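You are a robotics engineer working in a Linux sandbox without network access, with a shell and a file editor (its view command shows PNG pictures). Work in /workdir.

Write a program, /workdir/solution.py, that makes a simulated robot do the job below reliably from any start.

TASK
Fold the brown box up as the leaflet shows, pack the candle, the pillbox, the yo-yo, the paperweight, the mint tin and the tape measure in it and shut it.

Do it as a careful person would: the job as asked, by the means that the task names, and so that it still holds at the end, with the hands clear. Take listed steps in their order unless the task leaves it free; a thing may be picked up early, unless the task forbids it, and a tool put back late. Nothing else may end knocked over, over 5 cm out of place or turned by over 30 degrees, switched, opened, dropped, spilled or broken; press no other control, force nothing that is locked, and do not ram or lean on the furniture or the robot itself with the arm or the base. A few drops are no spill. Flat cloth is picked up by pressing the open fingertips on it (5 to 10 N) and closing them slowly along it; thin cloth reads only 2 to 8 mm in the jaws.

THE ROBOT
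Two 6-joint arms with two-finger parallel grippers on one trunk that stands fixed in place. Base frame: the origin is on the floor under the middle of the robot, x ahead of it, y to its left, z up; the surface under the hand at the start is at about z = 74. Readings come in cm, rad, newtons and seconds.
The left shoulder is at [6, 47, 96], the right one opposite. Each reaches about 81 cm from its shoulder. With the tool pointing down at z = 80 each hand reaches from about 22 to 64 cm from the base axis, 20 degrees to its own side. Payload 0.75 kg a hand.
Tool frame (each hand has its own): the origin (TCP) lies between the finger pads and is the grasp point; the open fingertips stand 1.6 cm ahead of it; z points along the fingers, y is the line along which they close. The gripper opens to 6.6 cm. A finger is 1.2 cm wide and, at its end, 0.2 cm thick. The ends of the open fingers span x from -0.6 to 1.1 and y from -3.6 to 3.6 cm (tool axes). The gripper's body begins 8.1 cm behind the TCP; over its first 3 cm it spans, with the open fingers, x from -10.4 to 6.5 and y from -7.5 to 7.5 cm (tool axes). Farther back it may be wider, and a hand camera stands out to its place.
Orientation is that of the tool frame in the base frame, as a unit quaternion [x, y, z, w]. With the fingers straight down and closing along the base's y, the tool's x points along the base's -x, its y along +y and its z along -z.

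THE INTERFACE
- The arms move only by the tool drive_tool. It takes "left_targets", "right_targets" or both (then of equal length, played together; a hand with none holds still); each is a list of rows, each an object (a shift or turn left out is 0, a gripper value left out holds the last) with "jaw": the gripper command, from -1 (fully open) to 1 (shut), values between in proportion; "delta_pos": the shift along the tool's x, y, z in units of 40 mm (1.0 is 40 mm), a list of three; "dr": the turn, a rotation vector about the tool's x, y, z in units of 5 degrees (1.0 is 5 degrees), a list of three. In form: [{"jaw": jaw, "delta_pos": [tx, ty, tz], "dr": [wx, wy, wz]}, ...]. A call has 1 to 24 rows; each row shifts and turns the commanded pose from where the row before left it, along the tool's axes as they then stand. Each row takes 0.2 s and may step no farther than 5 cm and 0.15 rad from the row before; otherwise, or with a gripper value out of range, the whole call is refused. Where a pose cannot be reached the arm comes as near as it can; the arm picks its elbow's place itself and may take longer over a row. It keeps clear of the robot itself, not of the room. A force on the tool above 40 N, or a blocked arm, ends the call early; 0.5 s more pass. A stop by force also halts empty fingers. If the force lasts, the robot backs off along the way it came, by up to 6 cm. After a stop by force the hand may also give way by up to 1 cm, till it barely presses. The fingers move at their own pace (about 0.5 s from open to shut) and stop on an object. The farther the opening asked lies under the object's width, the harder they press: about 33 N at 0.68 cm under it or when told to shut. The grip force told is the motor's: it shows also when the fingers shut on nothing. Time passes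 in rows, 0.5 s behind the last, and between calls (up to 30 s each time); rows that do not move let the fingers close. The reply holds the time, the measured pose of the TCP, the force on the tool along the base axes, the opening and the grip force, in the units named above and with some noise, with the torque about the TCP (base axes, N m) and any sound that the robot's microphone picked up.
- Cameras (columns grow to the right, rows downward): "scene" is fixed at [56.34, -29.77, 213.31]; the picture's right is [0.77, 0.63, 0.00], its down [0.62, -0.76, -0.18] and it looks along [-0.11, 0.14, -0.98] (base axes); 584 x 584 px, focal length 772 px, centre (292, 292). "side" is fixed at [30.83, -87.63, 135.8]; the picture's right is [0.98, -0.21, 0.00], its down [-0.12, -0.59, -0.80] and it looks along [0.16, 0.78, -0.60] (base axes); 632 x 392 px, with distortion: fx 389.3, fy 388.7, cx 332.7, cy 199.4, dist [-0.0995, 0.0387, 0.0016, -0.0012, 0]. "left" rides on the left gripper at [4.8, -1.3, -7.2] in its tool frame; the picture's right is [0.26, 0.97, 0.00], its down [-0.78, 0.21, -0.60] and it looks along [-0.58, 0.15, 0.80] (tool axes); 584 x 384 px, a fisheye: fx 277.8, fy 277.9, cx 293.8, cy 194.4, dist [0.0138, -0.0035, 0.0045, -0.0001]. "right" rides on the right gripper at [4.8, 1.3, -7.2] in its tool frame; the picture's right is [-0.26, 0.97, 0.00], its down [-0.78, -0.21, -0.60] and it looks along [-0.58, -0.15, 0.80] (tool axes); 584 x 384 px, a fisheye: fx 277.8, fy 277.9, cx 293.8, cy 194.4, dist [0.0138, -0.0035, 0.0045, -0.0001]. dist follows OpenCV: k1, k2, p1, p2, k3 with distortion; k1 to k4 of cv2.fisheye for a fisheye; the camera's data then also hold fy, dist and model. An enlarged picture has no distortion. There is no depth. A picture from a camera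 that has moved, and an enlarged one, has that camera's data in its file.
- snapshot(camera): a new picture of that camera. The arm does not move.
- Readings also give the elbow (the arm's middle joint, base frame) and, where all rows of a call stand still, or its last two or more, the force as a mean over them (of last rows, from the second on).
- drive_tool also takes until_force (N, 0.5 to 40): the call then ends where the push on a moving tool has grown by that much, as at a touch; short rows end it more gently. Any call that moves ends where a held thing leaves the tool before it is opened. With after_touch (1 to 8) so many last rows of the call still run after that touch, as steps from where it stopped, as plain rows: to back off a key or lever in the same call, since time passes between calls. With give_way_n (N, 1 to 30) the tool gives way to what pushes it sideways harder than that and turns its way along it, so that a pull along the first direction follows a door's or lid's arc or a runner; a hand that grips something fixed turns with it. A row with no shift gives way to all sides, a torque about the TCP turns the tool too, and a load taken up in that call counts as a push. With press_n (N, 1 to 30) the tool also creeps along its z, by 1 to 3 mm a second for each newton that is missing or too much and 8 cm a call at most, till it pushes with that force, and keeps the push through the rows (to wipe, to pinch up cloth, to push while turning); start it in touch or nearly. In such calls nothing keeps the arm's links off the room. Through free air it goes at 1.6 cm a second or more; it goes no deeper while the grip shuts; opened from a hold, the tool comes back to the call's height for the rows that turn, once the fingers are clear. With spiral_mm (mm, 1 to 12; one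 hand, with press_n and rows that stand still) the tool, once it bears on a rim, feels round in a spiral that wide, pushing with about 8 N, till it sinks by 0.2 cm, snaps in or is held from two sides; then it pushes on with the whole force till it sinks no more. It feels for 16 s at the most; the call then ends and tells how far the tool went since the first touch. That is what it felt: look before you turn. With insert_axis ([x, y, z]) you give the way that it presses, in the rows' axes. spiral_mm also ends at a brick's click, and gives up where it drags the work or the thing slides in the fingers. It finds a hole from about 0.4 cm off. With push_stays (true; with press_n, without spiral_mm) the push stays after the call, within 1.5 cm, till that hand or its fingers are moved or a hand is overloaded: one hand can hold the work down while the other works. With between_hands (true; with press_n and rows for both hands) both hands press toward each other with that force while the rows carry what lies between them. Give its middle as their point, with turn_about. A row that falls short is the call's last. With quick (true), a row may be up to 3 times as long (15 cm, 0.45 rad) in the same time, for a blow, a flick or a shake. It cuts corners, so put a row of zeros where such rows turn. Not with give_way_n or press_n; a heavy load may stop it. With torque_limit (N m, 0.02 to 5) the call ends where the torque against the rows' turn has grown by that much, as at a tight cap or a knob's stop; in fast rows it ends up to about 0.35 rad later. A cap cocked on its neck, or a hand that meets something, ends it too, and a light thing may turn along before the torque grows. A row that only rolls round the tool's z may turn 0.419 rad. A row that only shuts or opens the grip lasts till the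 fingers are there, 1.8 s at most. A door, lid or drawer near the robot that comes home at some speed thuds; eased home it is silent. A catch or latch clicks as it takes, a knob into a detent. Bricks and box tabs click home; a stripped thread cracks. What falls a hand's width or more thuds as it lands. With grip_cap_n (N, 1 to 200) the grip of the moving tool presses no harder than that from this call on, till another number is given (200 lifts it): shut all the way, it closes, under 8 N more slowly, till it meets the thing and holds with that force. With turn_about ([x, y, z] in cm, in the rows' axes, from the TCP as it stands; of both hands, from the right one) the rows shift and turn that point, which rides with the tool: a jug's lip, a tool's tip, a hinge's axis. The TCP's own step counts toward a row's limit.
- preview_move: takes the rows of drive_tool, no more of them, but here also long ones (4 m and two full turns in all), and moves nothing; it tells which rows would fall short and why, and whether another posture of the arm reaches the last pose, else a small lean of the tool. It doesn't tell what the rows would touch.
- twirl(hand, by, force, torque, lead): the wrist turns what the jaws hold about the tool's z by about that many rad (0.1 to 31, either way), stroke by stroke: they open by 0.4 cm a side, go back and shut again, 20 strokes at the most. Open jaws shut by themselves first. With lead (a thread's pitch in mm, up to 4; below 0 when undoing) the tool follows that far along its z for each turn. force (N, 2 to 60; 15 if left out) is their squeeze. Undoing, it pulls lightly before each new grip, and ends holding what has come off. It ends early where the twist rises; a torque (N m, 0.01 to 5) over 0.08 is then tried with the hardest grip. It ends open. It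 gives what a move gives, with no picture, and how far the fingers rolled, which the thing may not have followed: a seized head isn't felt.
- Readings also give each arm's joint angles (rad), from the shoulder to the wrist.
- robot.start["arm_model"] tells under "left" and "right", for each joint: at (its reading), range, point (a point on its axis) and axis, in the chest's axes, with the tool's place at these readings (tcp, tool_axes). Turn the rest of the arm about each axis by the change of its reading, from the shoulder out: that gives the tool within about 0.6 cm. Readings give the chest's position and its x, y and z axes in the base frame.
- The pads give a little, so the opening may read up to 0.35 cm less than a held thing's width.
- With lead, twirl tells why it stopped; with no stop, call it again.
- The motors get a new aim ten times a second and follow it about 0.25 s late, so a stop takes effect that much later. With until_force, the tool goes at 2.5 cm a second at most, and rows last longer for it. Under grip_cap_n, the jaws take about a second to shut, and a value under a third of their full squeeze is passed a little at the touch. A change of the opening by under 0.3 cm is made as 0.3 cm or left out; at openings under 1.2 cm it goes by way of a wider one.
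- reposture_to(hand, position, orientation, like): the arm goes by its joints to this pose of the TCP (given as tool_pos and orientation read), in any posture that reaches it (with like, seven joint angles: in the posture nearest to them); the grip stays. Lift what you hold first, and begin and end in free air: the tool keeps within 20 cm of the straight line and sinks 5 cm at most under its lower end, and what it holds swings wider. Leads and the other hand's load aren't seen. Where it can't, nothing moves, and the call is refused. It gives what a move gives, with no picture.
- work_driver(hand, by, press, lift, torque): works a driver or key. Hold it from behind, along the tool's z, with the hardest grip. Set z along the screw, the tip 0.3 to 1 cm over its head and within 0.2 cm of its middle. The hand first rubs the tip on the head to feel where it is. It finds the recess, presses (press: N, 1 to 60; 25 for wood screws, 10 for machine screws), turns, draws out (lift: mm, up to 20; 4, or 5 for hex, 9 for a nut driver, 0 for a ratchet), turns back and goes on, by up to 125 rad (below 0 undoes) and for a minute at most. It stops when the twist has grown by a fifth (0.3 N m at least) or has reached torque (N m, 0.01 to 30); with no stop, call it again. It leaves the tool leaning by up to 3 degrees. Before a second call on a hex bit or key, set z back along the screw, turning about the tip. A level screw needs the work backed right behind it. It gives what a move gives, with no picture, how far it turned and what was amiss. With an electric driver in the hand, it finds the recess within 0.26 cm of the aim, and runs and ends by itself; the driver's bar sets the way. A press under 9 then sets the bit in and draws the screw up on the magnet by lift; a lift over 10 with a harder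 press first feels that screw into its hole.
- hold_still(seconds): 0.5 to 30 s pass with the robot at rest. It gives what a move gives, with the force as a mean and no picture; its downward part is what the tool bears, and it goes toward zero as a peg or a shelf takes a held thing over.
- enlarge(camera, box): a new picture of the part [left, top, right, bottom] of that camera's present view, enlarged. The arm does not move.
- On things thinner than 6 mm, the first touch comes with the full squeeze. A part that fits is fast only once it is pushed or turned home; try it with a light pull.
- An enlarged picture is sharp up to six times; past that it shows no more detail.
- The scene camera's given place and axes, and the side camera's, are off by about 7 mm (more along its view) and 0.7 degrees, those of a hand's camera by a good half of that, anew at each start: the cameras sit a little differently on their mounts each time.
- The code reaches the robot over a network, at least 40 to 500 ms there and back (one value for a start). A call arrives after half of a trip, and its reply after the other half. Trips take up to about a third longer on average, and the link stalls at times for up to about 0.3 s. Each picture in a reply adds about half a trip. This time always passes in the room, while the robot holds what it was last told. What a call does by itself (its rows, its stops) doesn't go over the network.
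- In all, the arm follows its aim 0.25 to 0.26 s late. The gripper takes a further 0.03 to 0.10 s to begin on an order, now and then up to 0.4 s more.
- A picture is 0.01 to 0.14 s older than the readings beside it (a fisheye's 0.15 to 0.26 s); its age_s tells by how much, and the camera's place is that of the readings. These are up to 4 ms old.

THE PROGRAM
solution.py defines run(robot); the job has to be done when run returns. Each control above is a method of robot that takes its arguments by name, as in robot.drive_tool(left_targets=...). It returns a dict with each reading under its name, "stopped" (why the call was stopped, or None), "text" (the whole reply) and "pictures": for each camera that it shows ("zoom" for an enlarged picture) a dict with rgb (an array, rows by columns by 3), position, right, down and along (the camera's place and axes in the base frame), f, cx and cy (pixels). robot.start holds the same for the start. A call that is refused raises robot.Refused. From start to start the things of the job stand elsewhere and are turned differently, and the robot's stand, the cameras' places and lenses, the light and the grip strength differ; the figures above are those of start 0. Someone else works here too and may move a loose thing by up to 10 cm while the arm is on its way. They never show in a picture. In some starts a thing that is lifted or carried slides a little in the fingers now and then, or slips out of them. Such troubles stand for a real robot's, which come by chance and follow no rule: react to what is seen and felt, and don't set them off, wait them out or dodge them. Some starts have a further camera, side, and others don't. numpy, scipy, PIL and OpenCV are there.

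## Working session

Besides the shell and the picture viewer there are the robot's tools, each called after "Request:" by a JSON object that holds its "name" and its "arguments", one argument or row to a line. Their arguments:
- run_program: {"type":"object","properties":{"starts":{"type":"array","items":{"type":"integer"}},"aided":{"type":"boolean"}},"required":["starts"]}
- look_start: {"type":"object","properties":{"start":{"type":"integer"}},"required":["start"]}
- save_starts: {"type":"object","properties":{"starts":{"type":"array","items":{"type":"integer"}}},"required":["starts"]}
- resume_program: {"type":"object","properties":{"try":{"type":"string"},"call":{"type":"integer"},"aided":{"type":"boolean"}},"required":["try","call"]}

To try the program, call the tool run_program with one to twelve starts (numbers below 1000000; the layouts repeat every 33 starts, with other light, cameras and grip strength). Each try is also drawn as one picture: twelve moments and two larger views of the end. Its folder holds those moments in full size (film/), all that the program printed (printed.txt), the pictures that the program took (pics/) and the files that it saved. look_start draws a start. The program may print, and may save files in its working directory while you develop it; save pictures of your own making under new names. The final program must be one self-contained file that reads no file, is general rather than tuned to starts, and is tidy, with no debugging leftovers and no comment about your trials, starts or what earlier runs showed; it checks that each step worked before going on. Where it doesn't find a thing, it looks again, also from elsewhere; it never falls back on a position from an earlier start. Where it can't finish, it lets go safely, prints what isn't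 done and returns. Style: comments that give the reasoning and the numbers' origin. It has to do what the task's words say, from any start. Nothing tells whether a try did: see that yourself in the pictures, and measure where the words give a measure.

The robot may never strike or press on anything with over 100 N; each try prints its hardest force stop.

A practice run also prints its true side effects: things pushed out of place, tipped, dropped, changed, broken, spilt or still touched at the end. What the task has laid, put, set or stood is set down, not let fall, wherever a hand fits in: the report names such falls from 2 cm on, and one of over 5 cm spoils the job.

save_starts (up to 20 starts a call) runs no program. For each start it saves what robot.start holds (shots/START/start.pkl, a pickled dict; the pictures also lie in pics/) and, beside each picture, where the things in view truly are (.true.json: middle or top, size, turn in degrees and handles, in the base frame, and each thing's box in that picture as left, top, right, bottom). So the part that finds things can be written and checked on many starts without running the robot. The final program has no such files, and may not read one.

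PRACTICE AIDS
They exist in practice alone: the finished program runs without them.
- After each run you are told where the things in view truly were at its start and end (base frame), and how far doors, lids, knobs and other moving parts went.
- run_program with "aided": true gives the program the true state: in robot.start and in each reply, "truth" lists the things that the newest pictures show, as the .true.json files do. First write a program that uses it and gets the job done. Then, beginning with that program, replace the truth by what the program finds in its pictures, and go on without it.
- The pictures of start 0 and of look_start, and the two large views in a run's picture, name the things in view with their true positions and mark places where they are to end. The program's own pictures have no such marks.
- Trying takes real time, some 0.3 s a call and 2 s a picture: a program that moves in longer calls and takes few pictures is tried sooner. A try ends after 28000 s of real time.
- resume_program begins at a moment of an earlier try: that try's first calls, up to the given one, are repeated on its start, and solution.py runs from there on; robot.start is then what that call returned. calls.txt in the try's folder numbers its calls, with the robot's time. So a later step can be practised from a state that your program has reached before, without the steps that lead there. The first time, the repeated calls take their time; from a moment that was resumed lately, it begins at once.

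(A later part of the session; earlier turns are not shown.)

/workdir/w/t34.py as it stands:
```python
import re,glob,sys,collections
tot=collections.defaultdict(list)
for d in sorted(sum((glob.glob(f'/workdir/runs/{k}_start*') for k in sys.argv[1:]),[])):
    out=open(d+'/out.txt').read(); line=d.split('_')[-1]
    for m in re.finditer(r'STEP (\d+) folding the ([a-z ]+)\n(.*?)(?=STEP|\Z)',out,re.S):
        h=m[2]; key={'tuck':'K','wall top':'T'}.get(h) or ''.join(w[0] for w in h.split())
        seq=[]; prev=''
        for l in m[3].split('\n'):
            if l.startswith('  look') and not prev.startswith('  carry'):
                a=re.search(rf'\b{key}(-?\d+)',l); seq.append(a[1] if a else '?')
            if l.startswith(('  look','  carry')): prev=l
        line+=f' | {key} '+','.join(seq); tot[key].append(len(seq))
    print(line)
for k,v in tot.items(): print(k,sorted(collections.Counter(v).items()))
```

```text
truly, at the start (base frame, cm): brown box middle [31.6, -13.0, 74.1], turned 179.0 degrees; candle middle [31.6, 25.2, 76.2], turned -98.0 degrees; brown box inside top [31.6, -13.1, 74.3], turned 179.0 degrees; pillbox middle [30.4, 16.2, 75.8], turned -98.0 degrees; yo-yo middle [40.5, 24.0, 76.2], turned -98.0 degrees; paperweight middle [39.3, 15.1, 75.9], turned -98.0 degrees; mint tin middle [49.4, 22.8, 75.7], turned -98.0 degrees; tape measure middle [48.0, 13.9, 75.7], turned -98.0 degrees; brown box front wall middle [31.9, -2.0, 74.1], turned to -0.0 degrees (shut 90.0, open 0.0); brown box wall top middle [31.9, 0.6, 74.1], turned to -0.0 degrees (shut 90.0, open 0.0); brown box inner wall middle [32.0, 3.1, 74.1], turned to 0.0 degrees (shut 90.0, open 0.0); brown box left front ear middle [44.3, -2.1, 74.1], turned to -0.0 degrees (shut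 90.0, open 0.0); brown box left side middle [44.0, -13.2, 74.1], turned to 0.0 degrees (shut 90.0, open 0.0); blue kit board middle [39.9, 19.5, 74.4], turned -98.0 degrees; brown box right front ear middle [19.5, -1.5, 74.1], turned to -0.0 degrees (shut 90.0, open 0.0); brown box right side middle [19.2, -12.7, 74.1], turned to -0.0 degrees (shut 90.0, open 0.0)
truly, at the end (base frame, cm): brown box middle [36.7, -10.9, 74.1], turned -176.0 degrees; candle middle [30.8, -14.4, 75.6], turned -94.0 degrees; brown box inside top [36.7, -11.1, 74.3], turned -176.0 degrees; pillbox middle [30.1, -7.9, 75.2], turned -94.0 degrees; yo-yo middle [36.8, -14.8, 75.6], turned -94.0 degrees; paperweight middle [35.9, -8.0, 75.3], turned -118.0 degrees; mint tin middle [42.7, -13.6, 75.1], turned -87.0 degrees; tape measure middle [41.9, -7.4, 75.2], turned -94.0 degrees; brown box back wall middle [37.3, -19.6, 76.4], turned to 87.7 degrees (shut 90.0, open 0.0); brown box right back ear middle [29.7, -19.7, 76.4], turned to 89.4 degrees (shut 90.0, open 0.0); blue kit board middle [39.9, 19.5, 74.4], turned -98.0 degrees; brown box left back ear middle [44.9, -18.7, 76.4], turned to 89.4 degrees (shut 90.0, open 0.0); brown box lid middle [36.7, -11.6, 78.3], turned to 94.6 degrees (shut 90.0, open 0.0); brown box right lid wing middle [27.2, -12.0, 76.6], turned to 93.7 degrees (shut 90.0, open 0.0); brown box right side middle [26.6, -11.6, 76.4], turned to 89.9 degrees (shut 90.0, open 0.0); brown box left lid wing middle [46.3, -10.7, 76.6], turned to 95.2 degrees (shut 90.0, open 0.0)
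truly, parts that move: brown box front wall turns from 90 (shut) to 0 (open) degrees: -0 at the start, -0.4 to 90.7 on the way, 89.4 at the end; brown box wall top turns from 90 (shut) to 0 (open) degrees: -0 at the start, -0 to 98.6 on the way, 81.2 at the end; brown box inner wall turns from 90 (shut) to 0 (open) degrees: 0 at the start, -0.4 to 108.5 on the way, 97.7 at the end; brown box left front ear turns from 90 (shut) to 0 (open) degrees: -0 at the start, -6.5 to 121.5 on the way, 89.7 at the end; brown box left side turns from 90 (shut) to 0 (open) degrees: 0 at the start, 0 to 139.5 on the way, 89.5 at the end; brown box right front ear turns from 90 (shut) to 0 (open) degrees: -0 at the start, -23.4 to 131.9 on the way, 89.6 at the end; brown box right side turns from 90 (shut) to 0 (open) degrees: -0 at the start, -0 to 144.3 on the way, 89.9 at the end; brown box left lid wing turns from 90 (shut) to 0 (open) degrees: 0 at the start, 0 to 172 on the way, 95.2 at the end

start 212: the program ran to its end; ended at 1966 s after 1031 calls; force stops 2, the hardest at 40 N; side effects: none; picture: runs/125_start212/film.png
truly, at the start (base frame, cm): brown box middle [46.0, -7.6, 74.1], turned 178.0 degrees; candle middle [35.5, 29.0, 76.2], turned -90.0 degrees; brown box inside top [46.0, -7.8, 74.3], turned 178.0 degrees; pillbox middle [35.5, 20.0, 75.8], turned -90.0 degrees; yo-yo middle [44.5, 29.0, 76.2], turned -90.0 degrees; paperweight middle [44.5, 20.0, 75.9], turned -90.0 degrees; mint tin middle [53.5, 29.0, 75.7], turned -90.0 degrees; tape measure middle [53.2, 20.0, 75.7], turned -90.0 degrees; brown box right side middle [33.6, -7.1, 74.1], turned to 0.0 degrees (shut 90.0, open 0.0); brown box right front ear middle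 [34.1, 4.0, 74.1], turned to -0.0 degrees (shut 90.0, open 0.0); brown box front wall middle [46.4, 3.3, 74.1], turned to -0.0 degrees (shut 90.0, open 0.0); brown box wall top middle [46.5, 5.9, 74.1], turned to -0.0 degrees (shut 90.0, open 0.0); brown box inner wall middle [46.6, 8.5, 74.1], turned to 0.0 degrees (shut 90.0, open 0.0); brown box right back ear middle [33.2, -18.0, 74.1], turned to 0.0 degrees (shut 90.0, open 0.0); blue kit board middle [44.5, 24.5, 74.4], turned -90.0 degrees; brown box back wall middle [45.6, -18.5, 74.1], turned to -0.0 degrees (shut 90.0, open 0.0)
truly, at the end (base frame, cm): brown box middle [37.2, -12.3, 74.1], turned 179.0 degrees; candle middle [30.5, -15.2, 75.6], turned -29.0 degrees; brown box inside top [37.1, -12.5, 74.3], turned 179.0 degrees; pillbox middle [30.6, -8.8, 75.2], turned -91.0 degrees; yo-yo middle [36.3, -16.2, 75.6], turned -120.0 degrees; paperweight middle [36.3, -9.3, 75.3], turned -123.0 degrees; mint tin middle [42.6, -15.6, 75.1], turned -92.0 degrees; tape measure middle [42.5, -9.5, 75.2], turned -93.0 degrees; brown box back wall middle [37.0, -21.1, 76.4], turned to 87.3 degrees (shut 90.0, open 0.0); brown box right back ear middle [29.4, -20.5, 76.4], turned to 89.4 degrees (shut 90.0, open 0.0); brown box left back ear middle [44.6, -20.8, 76.4], turned to 89.7 degrees (shut 90.0, open 0.0); blue kit board middle [44.5, 24.5, 74.4], turned -90.0 degrees; brown box lid middle [37.1, -13.0, 78.5], turned to 93.9 degrees (shut 90.0, open 0.0); brown box right lid wing middle [27.5, -12.6, 76.7], turned to 91.6 degrees (shut 90.0, open 0.0); brown box right side middle [27.0, -12.1, 76.4], turned to 90.0 degrees (shut 90.0, open 0.0); brown box left lid wing middle [46.7, -13.0, 76.7], turned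 to 95.4 degrees (shut 90.0, open 0.0)
truly, parts that move: brown box right side turns from 90 (shut) to 0 (open) degrees: 0 at the start, 0 to 149.3 on the way, 90 at the end; brown box right front ear turns from 90 (shut) to 0 (open) degrees: -0 at the start, -39.1 to 121.2 on the way, 89.6 at the end; brown box front wall turns from 90 (shut) to 0 (open) degrees: -0 at the start, -0.1 to 90.7 on the way, 89.4 at the end; brown box wall top turns from 90 (shut) to 0 (open) degrees: -0 at the start, -0.1 to 98.5 on the way, 80.8 at the end; brown box inner wall turns from 90 (shut) to 0 (open) degrees: 0 at the start, -0.6 to 109.3 on the way, 98.1 at the end; brown box right back ear turns from 90 (shut) to 0 (open) degrees: 0 at the start, -39 to 172 on the way, 89.4 at the end; brown box back wall turns from 90 (shut) to 0 (open) degrees: -0 at the start, -1.4 to 90.8 on the way, 87.3 at the end; brown box lid turns from 90 (shut) to 0 (open) degrees: 0 at the start, -0.7 to 94 on the way, 93.9 at the end

start 213: the program ran to its end; ended at 1944 s after 1116 calls; force stops 0; side effects: none; picture: runs/125_start213/film.png
truly, at the start (base frame, cm): brown box middle [47.0, -21.6, 74.1], turned -176.0 degrees; candle middle [45.8, 27.4, 76.2], turned -176.0 degrees; brown box inside top [47.0, -21.8, 74.3], turned -176.0 degrees; pillbox middle [36.8, 26.7, 75.8], turned -176.0 degrees; yo-yo middle [46.5, 18.4, 76.2], turned -176.0 degrees; paperweight middle [37.5, 17.7, 75.9], turned -176.0 degrees; mint tin middle [47.2, 9.4, 75.7], turned -176.0 degrees; tape measure middle [38.2, 9.0, 75.7], turned -176.0 degrees; brown box right front ear middle [33.9, -11.3, 74.1], turned to -0.0 degrees (shut 90.0, open 0.0); blue kit board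 middle [42.0, 18.1, 74.4], turned -176.0 degrees; brown box right side middle [34.6, -22.4, 74.1], turned to 0.0 degrees (shut 90.0, open 0.0); brown box front wall middle [46.3, -10.7, 74.1], turned to -0.0 degrees (shut 90.0, open 0.0); brown box wall top middle [46.1, -8.1, 74.1], turned to -0.0 degrees (shut 90.0, open 0.0); brown box inner wall middle [45.9, -5.6, 74.1], turned to 0.0 degrees (shut 90.0, open 0.0); brown box right back ear middle [35.4, -33.3, 74.1], turned to 0.0 degrees (shut 90.0, open 0.0); brown box left front ear middle [58.6, -9.6, 74.1], turned to -0.0 degrees (shut 90.0, open 0.0)
truly, at the end (base frame, cm): brown box middle [40.5, -9.3, 74.1], turned -176.0 degrees; candle middle [34.2, -13.2, 75.6], turned -80.0 degrees; brown box inside top [40.5, -9.4, 74.3], turned -176.0 degrees; pillbox middle [33.7, -6.7, 75.2], turned 160.0 degrees; yo-yo middle [40.0, -13.1, 75.6], turned 143.0 degrees; paperweight middle [39.6, -6.3, 75.3], turned 124.0 degrees; mint tin middle [46.5, -12.1, 75.1], turned 94.0 degrees; tape measure middle [46.5, -6.1, 75.1], turned 159.0 degrees; brown box right back ear middle [33.5, -18.1, 76.4], turned to 89.4 degrees (shut 90.0, open 0.0); brown box back wall middle [41.1, -18.0, 76.4], turned to 87.3 degrees (shut 90.0, open 0.0); blue kit board middle [42.0, 18.1, 74.4], turned -176.0 degrees; brown box left back ear middle [48.7, -17.0, 76.4], turned to 89.6 degrees (shut 90.0, open 0.0); brown box right lid wing middle [31.0, -10.4, 76.8], turned to 95.0 degrees (shut 90.0, open 0.0); brown box lid middle [40.5, -10.0, 78.6], turned to 93.3 degrees (shut 90.0, open 0.0); brown box right side middle [30.3, -10.0, 76.4], turned to 89.5 degrees (shut 90.0, open 0.0); brown box right front ear middle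 [32.6, -1.5, 76.4], turned to 89.6 degrees (shut 90.0, open 0.0)
truly, parts that move: brown box right front ear turns from 90 (shut) to 0 (open) degrees: -0 at the start, -23.4 to 130 on the way, 89.6 at the end; brown box right side turns from 90 (shut) to 0 (open) degrees: 0 at the start, 0 to 146.5 on the way, 89.5 at the end; brown box front wall turns from 90 (shut) to 0 (open) degrees: -0 at the start, -0.1 to 90.7 on the way, 89.4 at the end; brown box wall top turns from 90 (shut) to 0 (open) degrees: -0 at the start, -0 to 98.3 on the way, 81.1 at the end; brown box inner wall turns from 90 (shut) to 0 (open) degrees: 0 at the start, -0.3 to 108.3 on the way, 97.9 at the end; brown box right back ear turns from 90 (shut) to 0 (open) degrees: 0 at the start, -23.5 to 172 on the way, 89.4 at the end; brown box left front ear turns from 90 (shut) to 0 (open) degrees: -0 at the start, -12.4 to 119.7 on the way, 89.6 at the end; brown box right lid wing turns from 90 (shut) to 0 (open) degrees: 0 at the start, 0 to 172 on the way, 95 at the end
```

```bash
cd /workdir; python3 w/t34.py 125 | tail -6; grep -l "Giving" runs/125_*/out.txt; sed -n '/STEP.*squaring/,$p' runs/125_start207/out.txt; sed -n '/^class BackEars/,$p' s/g_steps.py
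```

```text
ns [(2, 2), (3, 7), (4, 1), (5, 2)]
fs [(2, 1), (3, 3), (4, 6), (5, 2)]
T [(1, 12)]
fw [(2, 3), (3, 2), (4, 6), (5, 1)]
nw [(2, 4), (3, 5), (4, 2), (7, 1)]
K [(2, 9), (3, 3)]
runs/125_start207/out.txt
STEP 693 squaring the back ears
  look 723 t1264 [42.9 -5.5] -2 fbe92 nbe93
STEP 723 raising the back wall
   way r near 2.4
  look 746 t1321 [42.9 -5.5] -2 B30
STEP 746 packing the candle, the pillbox, the yo-yo, the paperweight, the mint tin, the tape measure
  carry to [ 39. -11.] 8.0
  look 758 t1348 [ 38.9 -11.2] 7 K62 fbe89
  things cand pill yo-y pape mint tape
  move 760 candle left [42.2 26.5] -> [32.1  2.2] pitch 0 
     seen [0. 0.] w 4.51
  look 779 t1390 [ 38.9 -11.2] 7 
  things cand pill yo-y pape mint tape
  move 781 candle right [32.   2.3] -> [ 33.4 -14.9] pitch 0 packs
     seen [0. 0.] w 4.48
  look 803 t1436 [ 38.9 -11.2] 7 
  things cand[-6.5 -2.9] pill yo-y pape mint tape
  move 804 pillbox left [42.4 17.6] -> [34.1  1.8] pitch 0 
     seen [ 0.12 -0.12] w 3.77
  look 826 t1478 [ 38.9 -11.2] 7 
  things cand[-6.5 -2.9] pill yo-y pape mint tape
  move 828 pillbox right [33.9  2.1] -> [32.3 -8.6] pitch 0 packs
     seen [ 0.25 -0.25] w 3.77
  look 851 t1522 [ 38.9 -11.2] 7 
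  things cand[-6.5 -2.9] pill[-6.3  3.3] yo-y pape mint tape
  move 852 yo-yo left [51.2 26.8] -> [32.   1.8] pitch 0 
     seen [0.   0.12] w 4.85
  look 872 t1564 [ 38.9 -11.2] 7 
  things cand[-6.5 -2.9] pill[-6.3  3.3] yo-y pape mint tape
  move 874 yo-yo right [32.   2.3] -> [ 38.7 -15.1] pitch 0 packs
     seen [ 0.12 -0.12] w 4.85
  look 897 t1609 [ 38.9 -11.2] 7 
  things cand[-6.5 -2.9] pill[-6.3  3.3] yo-y[-0.8 -3.7] pape mint tape
  move 898 paperweight left [51.4 17.8] -> [30.2  4.1] pitch 0 
     seen [0. 0.] w 4.48
  look 918 t1650 [ 38.9 -11.2] 7 
  things cand[-6.5 -2.9] pill[-6.3  3.3] yo-y[-0.8 -3.7] pape mint tape
  move 920 paperweight right [29.9  4.3] -> [37.6 -8.4] pitch 0 packs
Stopped (the paperweight is not where it was); looking again.
  look 932 t1684 [ 38.9 -11.2] 7 
  things cand[-6.5 -2.9] pill[-6.3  3.3] yo-y[-0.8 -3.7] pape mint tape
  move 933 paperweight right [38.   1.8] -> [38.3 -8.3] pitch 0 packs
     seen [ 0.   -0.12] w 4.48
  look 957 t1731 [ 38.9 -11.2] 7 
  things cand[-6.5 -2.9] pill[-6.3  3.3] yo-y[-0.8 -3.7] pape[-0.5  3.1] mint tape
  move 958 mint tin left [60.1 27.1] -> [32.1  1.7] pitch 10 
     seen [-0.12  0.25] w 4.14
  look 980 t1775 [ 38.9 -11.2] 7 
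  things cand[-6.5 -2.9] pill[-6.3  3.3] yo-y[-0.8 -3.7] pape[-0.5  3.1] mint tape
  move 982 mint tin right [31.9  2.4] -> [ 44.8 -14. ] pitch 5 packs
     seen [ 0.12 -0.25] w 4.11
  look 1004 t1822 [ 38.9 -11.2] 7 
  things cand[-6.5 -2.9] pill[-6.3  3.3] yo-y[-0.8 -3.7] pape[-0.5  3.1] mint[ 5.3 -3.3] tape
  move 1005 tape measure left [60.4 18.2] -> [32.4  4. ] pitch 15 
     seen [-0.25  0.12] w 4.81
  look 1027 t1865 [ 38.9 -11.2] 7 
  things cand[-6.5 -2.9] pill[-6.3  3.3] yo-y[-0.8 -3.7] pape[-0.5  3.1] mint[ 5.3 -3.3] tape
  move 1029 tape measure right [32.3  4.8] -> [43.8 -7.8] pitch 0 packs
     seen [ 0.12 -0.12] w 4.85
  look 1053 t1912 [ 38.9 -11.2] 7 
  things cand[-6.5 -2.9] pill[-6.3  3.3] yo-y[-0.8 -3.7] pape[-0.5  3.1] mint[ 5.3 -3.3] tape[5.5 2.7]
  look 1056 t1912 [ 38.9 -11.2] 7 
STEP 1056 shutting the lid
Stopped (the fingertips found nothing to press on); looking again.
  look 1068 t1936 [ 38.9 -11.1] 7 B27 K74
Stopped (the fingertips found nothing to press on); looking again.
  look 1078 t1950 [ 38.9 -11.1] 7 B27
Stopped (the fingertips found nothing to press on); looking again.
  look 1088 t1964 [ 38.9 -11.1] 7 B27
Stopped (the fingertips found nothing to press on); looking again.
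  look 1099 t1978 [ 38.9 -11.1] 7 B27
Stopped (the fingertips found nothing to press on); looking again.
  look 1109 t1991 [ 38.9 -11.1] 7 B27
Stopped (the fingertips found nothing to press on); looking again.
  look 1119 t2004 [ 38.9 -11.1] 7 B27
Stopped (the fingertips found nothing to press on); looking again.
  look 1129 t2018 [ 38.9 -11.1] 7 B27
Giving up: shutting the lid does not take. Not done: shutting the lid.
class BackEars(Step):
    """Squeeze the back ears flat against the sides so that they rest square; half-way in they jam the back wall."""
    name, hinges = "squaring the back ears", ("far back ear", "near back ear")

    def __init__(self):
        self.pin = Pin("left", vec(0, 3, CARD), (-15, -22, -5), 3)
        self.need = Need("right", {0: [self.pose(end, 2.6, y, 4.5) for end in ENDS for y in (-12, -6.4)]})

    @staticmethod
    def pose(end, inside, y, width):
        """The inner fingertip stands `inside` the side wall's crease."""
        return hand_at(vec(ENDS[end] * (HALF_WIDTH - inside + width / 2), y, 1.8), tipped(20), X, width)

    @staticmethod
    def open_ends(box, wanted):
        return [end for end in ENDS if box.angles[f"{end} back ear"] < wanted]

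    def done(self, job):
        return not self.open_ends(job.box, 82)

    def will_do(self, job):
        return not self.open_ends(job.box, 72)

    def needs(self, box):
        return [self.pin.need, self.need]

    def run(self, job):
        arm, squeeze = job.right, blend([(2.6, -7, 4.5), (0.2, -6.4, 0.4)], 6)
        self.pin.press(job, glance=True)
        for end in self.open_ends(job.box, 82):
            job.hover(arm, self.pose(end, 2.6, -12, 4.5), glance=False)
            arm.line(job.world(self.pose(end, 2.6, -12, 4.5)))
            arm.settle(0.15, 2)
            arm.line(job.world(self.pose(end, *squeeze[0])), step=1)
            arm.cap = 15
            arm.follow(job.world(self.pose(end, *row)) for row in squeeze[1:])
            arm.grip(0, cap=15)
            arm.follow([job.world(self.pose(end, *row)) for row in squeeze[::-1]]
                       + arm.straight(job.world(self.pose(end, 2.6, -10.5, 4.5)), step=0.6,
                                      start=job.world(self.pose(end, *squeeze[0]))))
            arm.cap = 200


BACK_HINGE = PANELS["back wall"].hinge


def on_lid(back, lid, along, out=0.0):
    """The point `along` from the lid's hinge and `out` from its outer face, at these angles of back wall and lid."""
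    way, outward = vec(0, -cos(back + lid), sin(back + lid)), vec(0, -sin(back + lid), -cos(back + lid))
    return BACK_HINGE + BACK_WALL * vec(0, -cos(back), sin(back)) + along * way + (out + CARD / 2) * outward


def on_wing(end, back, lid=0.0, bent=0.0):
    """The hand on a lid wing that is `bent` inward. It pitches less than the lid, as the wing slides in the pads."""
    root, grip, ahead = (on_lid(back, lid, along, out) + PANELS[f"{end} wing"].hinge * X
                         for along, out in ((9, -CARD / 2), (9, -1.7), (10, -CARD / 2)))
    return hand_at(grip, tipped(25 - 0.65 * (back + lid)), X).turned(turn(ahead - root, ENDS[end] * bent), root)


def take_wing(job, grip, cap):
    arm, before = job.right, grip.shifted(-4 * grip.R[:, 2]).opened(3)
    job.hover(arm, before, rise=3, glance=False)
    arm.line(job.world(before), job.world(grip))
    arm.settle(0.15, 2)
    arm.grip(0, cap)


def leave_wing(arm):
    arm.grip(3)
    arm.line(arm.goal.shifted(-7 * arm.goal.R[:, 2]))


class RaiseBack(Step):
    """Swing back wall and lid upright by a wing while the left hand pins the floor; they rest at 30 degrees."""
    name, hinges = "raising the back wall", ("back wall",)

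    def __init__(self):
        self.pin = Pin("left", vec(0, 3, CARD), (-15, -22, -5), 3)
        self.need = Need("right", {end: [on_wing(end, k) for k in (0, 45, 93)] + [on_wing(end, 42, bent=15)]
                                   for end in ENDS})

    def done(self, job):
        return job.box.angles["back wall"] >= 22

    def needs(self, box):
        return [self.pin.need, self.need]

    def run(self, job):
        end, start = job.way(self.need), job.box.angles["back wall"]
        self.pin.press(job, glance=True)
        take_wing(job, on_wing(end, start), 10)
        swing = [on_wing(end, k) for k in np.r_[np.linspace(start, 93, 22), np.linspace(93, 42, 12)]]
        # The pads have set the wing square; bent inward before it is let go, it rests as far in as before.
        job.right.follow(map(job.world, swing + [on_wing(end, 42, bent=k) for k in (5, 10, 15)]))
        leave_wing(job.right)
        job.box = job.box.folded({"back wall": 29})


class Shut(Step):
    """The right hand pushes the lid over while the left pins the box. Then the right backs the box, and the left
    takes the lid's front corner between its fingertips and steers the tuck in.

    The tuck has to be steered because it is left sprung: its push on the front wall is all that holds the lid."""
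    name, hinges = "shutting the lid", ("back wall",)
    tries = 7
    # Back wall, lid, where the front fingertip pushes, the hand's tilt and opening. In the last row the rear
    # fingertip has come to lie against the back wall.
    SWING = np.array([(25, 0, 15, 55, 1), (60, 4, 13.5, 55, 1), (88, 10, 11, 50, 2), (89, 35, 7, 45, 4.5),
                      (89, 55, 5, 42, 5.9), (89, 66, 5, 38.5, 5.95)])
    BACK, TUCK = 89, 110        # the tuck's edge clears the front wall by 1 cm at this angle

    def __init__(self):
        self.pin = Pin("left", vec(0, HALF_DEPTH - 0.3, RIM + 0.3), (-45,), 3)
        self.pushing = Need("right", {sign: [self.behind(self.SWING[0], sign)]
                                      + [self.pusher(*row, sign) for row in self.SWING[1:]] for sign in (1, -1)})
        self.steering = Need("left", {way: [self.presser(66, -5, 6, way, 2), self.presser(72, -5, 6, way),
                                            self.nest(72, 45, way), self.nest(81, self.TUCK, way),
                                            self.presser(92, -12, 5, way)]
                                      for way in ((1, 0), (-1, 0), (1, -4), (-1, -4))})
        self.jammed = False

    @staticmethod
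    def pusher(back, lid, along, tilt, opening, sign, off=0.0):
        return straddle(on_lid(back, lid, along, off), -Y, -tilt, opening, sign, opening)

    def behind(self, row, sign):
        return self.pusher(*row, sign, 1.5).shifted(-6 * Y)

    def presser(self, lid, roll, opening, way, off=0.0):
        """A way is the hand's sign and its place along the lid's front edge."""
        return straddle(on_lid(self.BACK, lid, LID - 2, off) + way[1] * X, Y, roll, opening, way[0], opening)

    def nest(self, lid, tuck, way):
        """One fingertip on the lid and the other on the tuck, 2.3 cm from its crease."""
        u, n = 2.3 * vec(cos(tuck), -sin(tuck)) + CARD / 2 * vec(sin(tuck), cos(tuck) - 1)
        _, y, z = on_lid(self.BACK, lid, LID + u, n) - on_lid(self.BACK, lid, LID - 2)
        return self.presser(lid, np.degrees(np.arctan2(z, y)), np.hypot(y, z), way)

    @staticmethod
    def slope(box):
        return box.angles["back wall"] + box.angles["lid"]

    def done(self, job):
        return self.slope(job.box) >= 176.5

    def will_do(self, job):
        return self.slope(job.box) >= 171

    def wing_bend(self, box):
        """Poses that bend a wing in again if a jam has pushed it out."""
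        end = min(ENDS, key=lambda end: box.angles[f"{end} wing"])
        pushed_out = self.jammed and box.angles[f"{end} wing"] < 86
        return [on_wing(end, box.angles["back wall"], box.angles["lid"], k) for k in (0, 6, 12, 18)] * pushed_out

    def needs(self, box):
        bend = self.wing_bend(box)
        return [self.pin.need, Need("right", {0: bend})] if bend else [self.pin.need, self.pushing, self.steering]

    def run(self, job):
        bend, self.jammed = self.wing_bend(job.box), False
        if bend:
            self.pin.press(job, glance=True)
            take_wing(job, bend[0], 20)
            job.right.follow(map(job.world, bend))
            leave_wing(job.right)
            return
        if self.slope(job.box) > 162:       # the tuck is in, but not right down
            way = job.way(self.steering)
            job.hover(job.left, self.presser(81, -12, 5.5, way), rise=3)
            self.press_home(job, way)
        else:
            self.swing_over(job, job.right, job.way(self.pushing))
        job.box = job.box.folded(SHUT)
        job.rig.call("hold_still", seconds=20)      # a lid that is not held springs open in this time

    def swing_over(self, job, arm, sign):
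        back, lid = job.box.angles["back wall"], job.box.angles["lid"]
        if lid > 15:
            # A creased lid would bend before the back wall rose and jam its wings on the ears, so the
            # fingertips push at the corner first, and then spread over back wall and lid.
            keys = [(back, lid, 0.6, 55, 1.2), (self.BACK, lid, 0.6, 55, 1.2), (self.BACK, 35, 5, 60, 6),
                    self.SWING[-1]]
        else:
            start = [np.interp(back + lid, self.SWING[:, :2].sum(1), column) for column in self.SWING.T[2:]]
            keys = [(back, lid, *start)] + [(b, max(k, lid), *rest) for b, k, *rest in self.SWING
                                            if b + k > back + lid]
        swing = [job.world(self.pusher(*row, sign)) for a, b in zip(keys, keys[1:])
                 for row in blend([a, b], int(abs(np.subtract(b, a)) @ (0.2, 0.2, 0, 0, 1)) + 2)[1:]]
        self.pin.press(job, glance=True)
        job.hover(arm, self.behind(keys[0], sign), rise=4, glance=False)
        behind = job.world(self.behind(keys[0], sign))
        arm.line(behind, job.world(self.pusher(*keys[0], sign, 1)))
        try:
            self.jammed = True
            arm.follow(swing)
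            if (arm.goal.p - arm.pose().p) @ arm.goal.R[:, 2] > 0.8:       # friction alone leaves half of that
                raise Snag("the lid has jammed")
            arm.settle(0.1, 2)
            self.jammed = False
            self.steer(job, job.left, job.way(self.steering))
        except Snag:
            # Let go of, the lid would spring against the hand and shove the box, so it is eased open again.
            job.left.back_off()
            reached = np.argmin([np.linalg.norm(pose.p - arm.pose().p) for pose in swing])
            arm.follow(swing[reached::-1])
            arm.line(behind)
            job.box = job.box.folded(SPRUNG)
            raise
        arm.line(arm.goal.shifted(-4 * arm.goal.R[:, 2]))

    def steer(self, job, arm, way):
        arm.unload()
        arm.line(arm.goal.shifted(job.box.R @ vec(0, 7, 5)))
        # The right hand holds the lid close to its hinge, where 1 cm makes 11 degrees. So the left comes in high,
        # and goes down along the lid's arc.
        arc = [job.world(self.presser(lid, -5, 6, way, 2)) for lid in (51, 58, 66)]
        high = [eased(arm.hand, pose) for pose in (arc[0].shifted(9 * job.box.R @ Y), *arc[:2])]
        arm.travel(high[0], 10)
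        arm.line(high[1])
        arm.line(high[2], arc[2], step=1)
        arm.settle(0.15, 2)
        arm.line(job.world(self.presser(72, -5, 6, way)), step=0.6)
        start = np.clip(job.box.angles["tuck"] - 12, 30, 70)
        arm.line(job.world(self.nest(72, start, way)), step=0.6)
        arm.follow(job.world(self.nest(72, tuck, way)) for tuck in np.linspace(start, self.TUCK, 12))
        arm.settle(0.1, 2)
        # The outer finger comes to lie on the front wall at about 82 degrees; the lid goes on down as it lets go.
        arm.follow(job.world(self.nest(lid, self.TUCK, way)) for lid in (*range(73, 84), 83))
        arm.line(job.world(self.presser(86, -12, 3, way)), job.world(self.presser(86, -12, 5.5, way)), step=0.6)
        self.press_home(job, way)

    def press_home(self, job, way):
        """The lid is pressed a little past level, since it springs back by 2 degrees."""
        job.left.line(job.world(self.presser(93.5, -12, 5.5, way)), step=0.4)
        job.rig.call("hold_still", seconds=10)      # the creases settle in this time
        job.left.line(job.world(self.presser(91, -12, 5.5, way, 3)), step=0.6)


class Carry:
    """Take the box to another place: by a side wall that stands, or by pressing on the floor and sliding it."""

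    def __init__(self, room, box):
        ways = {}
        for end, s in ENDS.items():
            angle = box.angles[f"{end} side"]
            grip = PANELS[f"{end} side"].hinge + 2.5 * vec(s * cos(angle), 0, sin(angle))
            ways.update({("grip", end, k): [hand_at(grip, -UP, k * X, 3)] for k in (-1, 1) if angle > 62})
        self.turns = bool(ways)     # a pressed blank drags on the table too much for the fingertips to turn it
        spots = () if ways else (0,) if max(box.angles[f"{end} side"] for end in ENDS) > 20 else (-5, -11, 2)
        ways.update({("press", y, k): [hand_at(vec(0, y, CARD), -UP, turn(UP, k) @ Y, 2.4)]
                     for y in spots for k in (0, 90, -90)})
        here = {way: place_of(room, box).ease("right", poses)[0] for way, poses in ways.items()}
        self.need = Need("right", {way: ways[way] for way in ways if here[way] >= min(max(here.values()), 0)})

    def run(self, job, place):
        arm, ways = job.right, self.need.ways
        both = Places(job.room, np.array([job.box.origin, place.origin]), vec(job.box.yaw, place.yaw))
        way = max(ways, key=lambda k: min(both.ease("right", ways[k]).min(), 0.5))
        pose = ways[way][0]
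        job.hover(arm, pose)
        arm.line(job.world(pose), step=1.5)
        goal = place.world(pose.opened(None))
        if self.turns:
            arm.grip(0)
            # The pads set the wall's angle. It is left leaning out a little, or a lid wing could land on its rim.
            root, outward = PANELS[f"{way[1]} side"].hinge, turn(Y, 4 * ENDS[way[1]])
            goal = place.world(pose.opened(None).shifted(X * (root - pose.tips)).turned(outward, root))
        else:
            arm.bear(19)
        job.box = place
        arm.line(goal, step=1)
        arm.settle(0.2)
        arm.unload()
        arm.grip(pose.opening)
```

View /workdir/runs/125_start207/film.png

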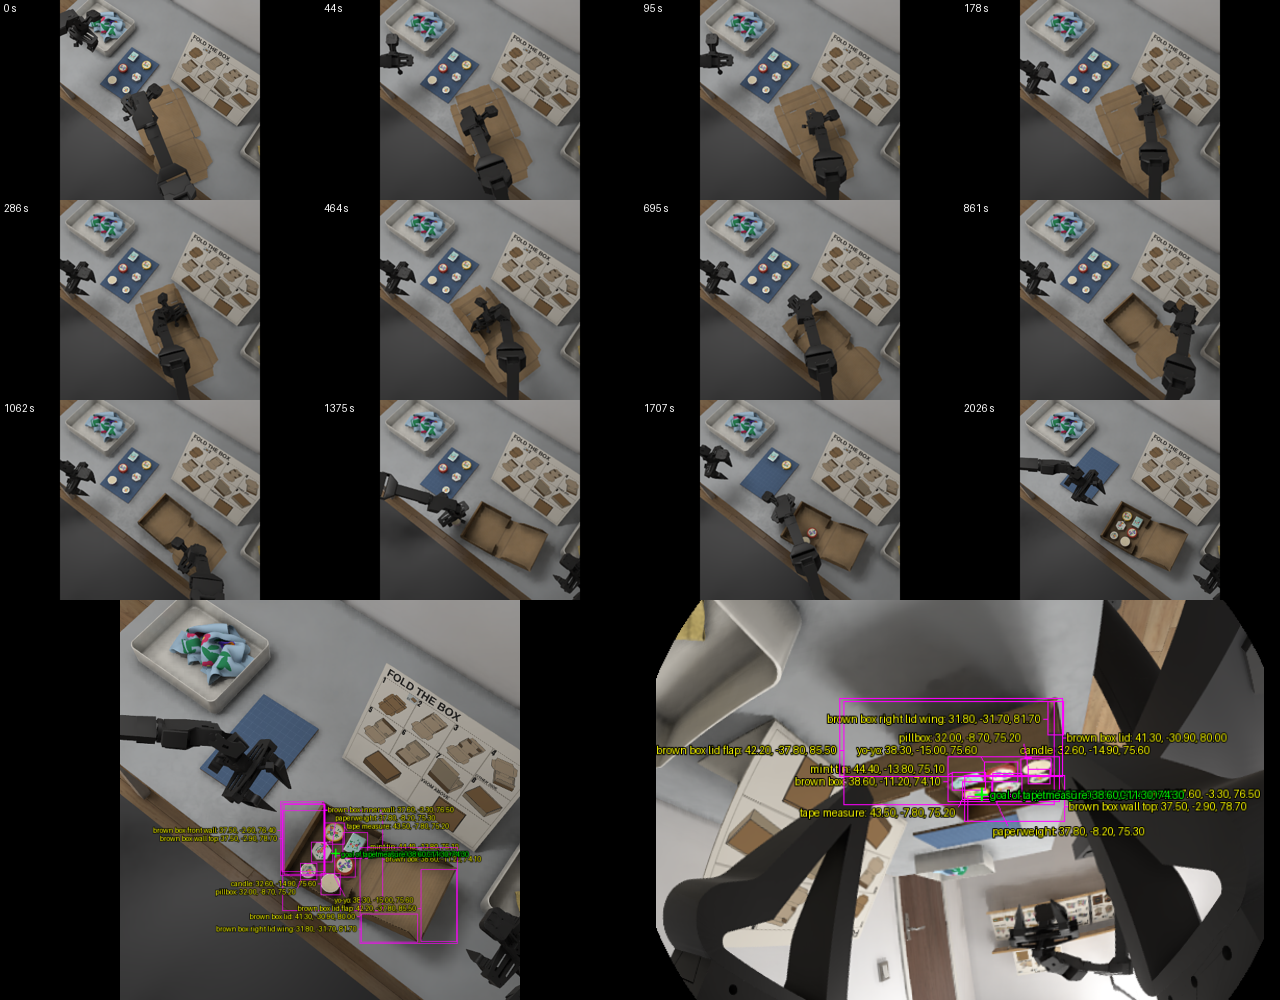

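```bash
cd /workdir; awk '$1>=1056 && $1<=1090' runs/125_start207/trace.txt | cut -c1-170; for d in runs/125_start2*; do n=$(grep "STEP.*shutting" $d/out.txt | cut -d' ' -f2); echo $d $(grep ^cal $d/out.txt | grep left | cut -c1-60) ; awk -v n=$n '$1>=n && $3=="l"' $d/trace.txt | grep -v " p0 " | head -4 | tail -1 | cut -c1-120; done
```

```text
1057 1926 l 20 Q [ 1.55 11.5  18.34] e [-0.14  0.12 -0.11] F [-7.  8.  2.] p0 w3.0/3.0 f0.1 way [ 1  1 -1  1 -1  1] t [-0.  0.  0.]
1058 1928 l 6 Q [-0.    8.35 12.1 ] e [-0.23  0.03 -0.08] F [0. 0. 4.] p0 w3.0/3.0 f0.0 way [ 1  1  1  1 -1 -1] t [-0.  0.  0.]
1060 1930 l 5  [-0.    8.35  5.1 ] e [-0.16  0.03 -0.04] F [-3.  4.  4.] p0 w3.0/3.0 f0.0 way [ 1  1  0  1 -1 -1] t [-0.  0.  0.]
1061 1931 l 2  [-0.    8.35  5.1 ] e [-0.24  0.27 -0.9 ] F [ 1. -0.  4.] p9 w3.0/3.0 f0.1 way [ 1  1  0  1 -1 -1] t [-0.  0.  0.]
1062 1932 l 2  [-0.    8.35  5.1 ] e [-0.22  0.3  -1.02] F [ 0.  0. 11.] p21 w3.0/3.0 f0.0 way [ 1  1  0  1 -1 -1] t [-0.  0.  0.]
1063 1933 l 2  [-0.22  8.65  4.38] e [-0.05  0.14 -0.22] F [ 6. -8. -9.] p0 w3.0/3.0 f0.0 way [ 0 -1  1 -1  1  1] t [0. 0. 0.]
1064 1934 l 2  [-0.22  8.65  4.38] e [-0.31  0.12 -0.15] F [ 3. -6. -8.] p0 w4.5/4.51 f0.1 way [ 0 -1  1 -1  1  1] t [0. 0. 0.]
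1065 1935 l 1  [-0.2  10.74  6.54] e [ 0.06  0.09 -0.2 ] F [ 6. -8. -8.] p0 w4.5/4.51 f0.1 way [-1 -1  1 -1  1 -1] t [0. 0. 0.]
1066 1936 l 3  [-0.2  10.74 13.54] e [ 0.04  0.08 -0.19] F [-0. -2. -8.] p0 w4.5/4.51 f0.0 way [-1 -1 -1 -1  1  1] t [0. 0. 0.]
1069 1942 l 9 Q [ 0.    8.35 12.1 ] e [-0.02  0.16 -0.15] F [ 2. -1.  4.] p0 w3.0/3.0 f0.0 way [ 1  1  1  1 -1 -1] t [0. 0. 0.]
1071 1944 l 5  [0.   8.35 5.1 ] e [-0.13  0.07  0.02] F [-1.  3.  5.] p0 w3.0/3.0 f0.0 way [ 1  1  0  1 -1 -1] t [0. 0. 0.]
1072 1946 l 2  [0.   8.35 5.1 ] e [-0.19  0.34 -0.92] F [ 2. -1.  5.] p9 w3.0/3.0 f0.1 way [ 1  1  0  1 -1 -1] t [0. 0. 0.]
1073 1947 l 2  [-0.19  8.69  4.49] e [-0.04  0.14 -0.27] F [ 7. -8. -9.] p0 w3.0/3.0 f0.1 way [ 1 -1  1 -1 -1  1] t [0. 0. 0.]
1074 1948 l 2  [-0.19  8.69  4.49] e [-0.06  0.16 -0.25] F [ 9. -8. -9.] p0 w4.5/4.51 f0.1 way [ 1 -1  1 -1 -1  1] t [0. 0. 0.]
1075 1949 l 1  [-0.17 10.79  6.64] e [ 0.23  0.04 -0.17] F [ 8. -9. -8.] p0 w4.5/4.51 f0.0 way [-1 -1  1 -1  1 -1] t [0. 0. 0.]
1076 1950 l 3  [-0.17 10.79 13.64] e [ 0.12  0.15 -0.1 ] F [ 0. -2. -7.] p0 w4.5/4.51 f0.1 way [-1 -1 -1 -1  1  1] t [0. 0. 0.]
1079 1956 l 9 Q [ 0.    8.35 12.1 ] e [-0.04  0.06 -0.07] F [ 2. -1.  4.] p0 w3.0/3.0 f0.0 way [ 1  1  1  1 -1 -1] t [0. 0. 0.]
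1081 1958 l 5  [0.   8.35 5.1 ] e [ 0.03  0.03 -0.04] F [-1.  0.  4.] p0 w3.0/3.0 f0.1 way [ 1  1  0  1 -1 -1] t [0. 0. 0.]
1082 1959 l 2  [0.   8.35 5.1 ] e [-0.26  0.44 -1.05] F [ 2. -0.  3.] p9 w3.0/3.0 f0.0 way [ 1  1  0  1 -1 -1] t [0. 0. 0.]
1083 1960 l 2  [-0.26  8.79  4.36] e [-0.06  0.19 -0.21] F [ 7. -8. -9.] p0 w3.0/3.0 f0.0 way [ 1 -1  1 -1  0  1] t [0. 0. 0.]
1084 1962 l 2  [-0.26  8.79  4.36] e [-0.19  0.2  -0.23] F [ 5. -6. -8.] p0 w4.5/4.51 f0.1 way [ 1 -1  1 -1  0  1] t [0. 0. 0.]
1085 1962 l 1  [-0.23 10.87  6.51] e [ 0.05  0.11 -0.08] F [ 7. -8. -9.] p0 w4.5/4.51 f0.1 way [-1 -1  1 -1  1 -1] t [0. 0. 0.]
1086 1964 l 3  [-0.23 10.87 13.51] e [ 0.21  0.1  -0.16] F [ 1. -1. -8.] p0 w4.5/4.51 f0.0 way [-1 -1 -1 -1  1  1] t [0. 0. 0.]
1089 1969 l 9 Q [ 0.    8.35 12.1 ] e [-0.06  0.28 -0.24] F [1. 0. 4.] p0 w3.0/3.0 f0.0 way [ 1  1  1  1 -1 -1] t [0. 0. 0.]
runs/125_start202 cal left 16 [ 0.11 0.2 -0.24 -2.99 2.16 0.09] [ 0.25 -0.
1075 2125 l 2  [-0.    8.35  5.1 ] e [-0.3  -0.31 -0.09] F [ 2. -1. 20.] p27 w3.0/2.97 f0.4 way [ 1  1  0  1 -1 -1] t [ 
runs/125_start203 cal left 13 [-0.03 0.22 -0.1 -0.68 -2.06 3.18] [ 0.03 -0.
1008 1736 l 2  [0.   8.35 5.1 ] e [-0.06  0.18 -0.38] F [-4.  3. 23.] p32 w3.0/3.0 f0.1 way [ 1  1  0  1 -1 -1] t [ 0. -
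runs/125_start204 cal left 14 [-0.45 0.28 -0.81 -1.27 2.91 -0.53] [-0.56 0.
1038 1853 l 2  [0.   8.35 5.1 ] e [-0.14  0.02 -0.42] F [ 1.  1. 22.] p31 w3.0/3.01 f0.1 way [ 1  1  0  1 -1 -1] t [ 0. 
runs/125_start205 cal left 14 [ 0.22 0.08 -0.58 0.23 -0.39 1.78] [-0.34 -0.
1078 1871 l 2  [0.   8.35 5.1 ] e [ 0.03  0.02 -0.3 ] F [-4.  4. 21.] p28 w3.0/3.0 f0.2 way [ 1  1  0  1 -1 -1] t [ 0. -
runs/125_start206 cal left 15 [ 0.66 -0.59 0.58 3.13 -4.55 1.39] [ 0.47 -0.
1097 2128 l 2  [-0.    8.35  5.1 ] e [ 0.1   0.06 -0.2 ] F [-2.  4. 22.] p28 w3.0/2.99 f0.1 way [ 1  1  0  1  0 -1] t [ 
runs/125_start207 cal left 15 [-0.32 0.17 -0.11 1.34 -1.25 1.29] [-0.08 -0.
1082 1959 l 2  [0.   8.35 5.1 ] e [-0.26  0.44 -1.05] F [ 2. -0.  3.] p9 w3.0/3.0 f0.0 way [ 1  1  0  1 -1 -1] t [0. 0. 
runs/125_start208 cal left 15 [-0.65 -0.32 0.21 1.13 -0.88 1.17] [ 0.21 -0.
1071 2189 l 2  [0.   8.35 5.1 ] e [-0.07 -0.08 -0.22] F [ 0.  0. 20.] p27 w3.0/2.98 f0.4 way [ 1  1  0  1 -1 -1] t [0. 0
runs/125_start209 cal left 16 [-2.23 -0.62 0.41 3.62 1.39 0.38] [ 0.42 -0.
1056 1760 l 2  [-0.    8.35  5.1 ] e [ 0.2   0.21 -0.33] F [-2.  2. 20.] p28 w3.0/3.0 f0.3 way [ 1  1  0  1 -1 -1] t [-0
runs/125_start210 cal left 15 [ 0.54 -0.25 -0.13 1.01 -0.81 1.77] [ 0.6 -0.
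1057 1806 l 2  [-0.    8.35  5.1 ] e [-0.1  -0.18 -0.13] F [-1.  3. 22.] p26 w3.0/2.99 f0.1 way [ 1  1  0  1 -1 -1] t [ 
runs/125_start211 cal left 15 [-1.44 -0.3 -0.05 3.76 -1.05 -3.28] [-0.07 0.
1030 1871 l 2  [-0.    8.35  5.1 ] e [ 0.18 -0.21 -0.08] F [-1.  2. 21.] p23 w3.0/3.04 f0.1 way [ 1  1  0  1 -1 -1] t [-
runs/125_start212 cal left 15 [ 0.41 0.24 -0.62 -2.18 1.8 -1.79] [-0.34 -0.
1000 1870 l 2  [0.   8.35 5.1 ] e [-0.04 -0.18 -0.24] F [-2.  4. 22.] p25 w3.0/3.05 f0.8 way [ 1  1  0  1 -1 -1] t [-0. 
runs/125_start213 cal left 15 [-1.15 -0.43 0.56 1.9 0.19 -0.8 ] [-0.07 0.
1086 1853 l 2  [-0.    8.35  5.1 ] e [-0.09 -0.04 -0.35] F [-4.  4. 23.] p31 w3.0/2.99 f0.1 way [ 1  1  0  1 -1 -1] t [ 
```

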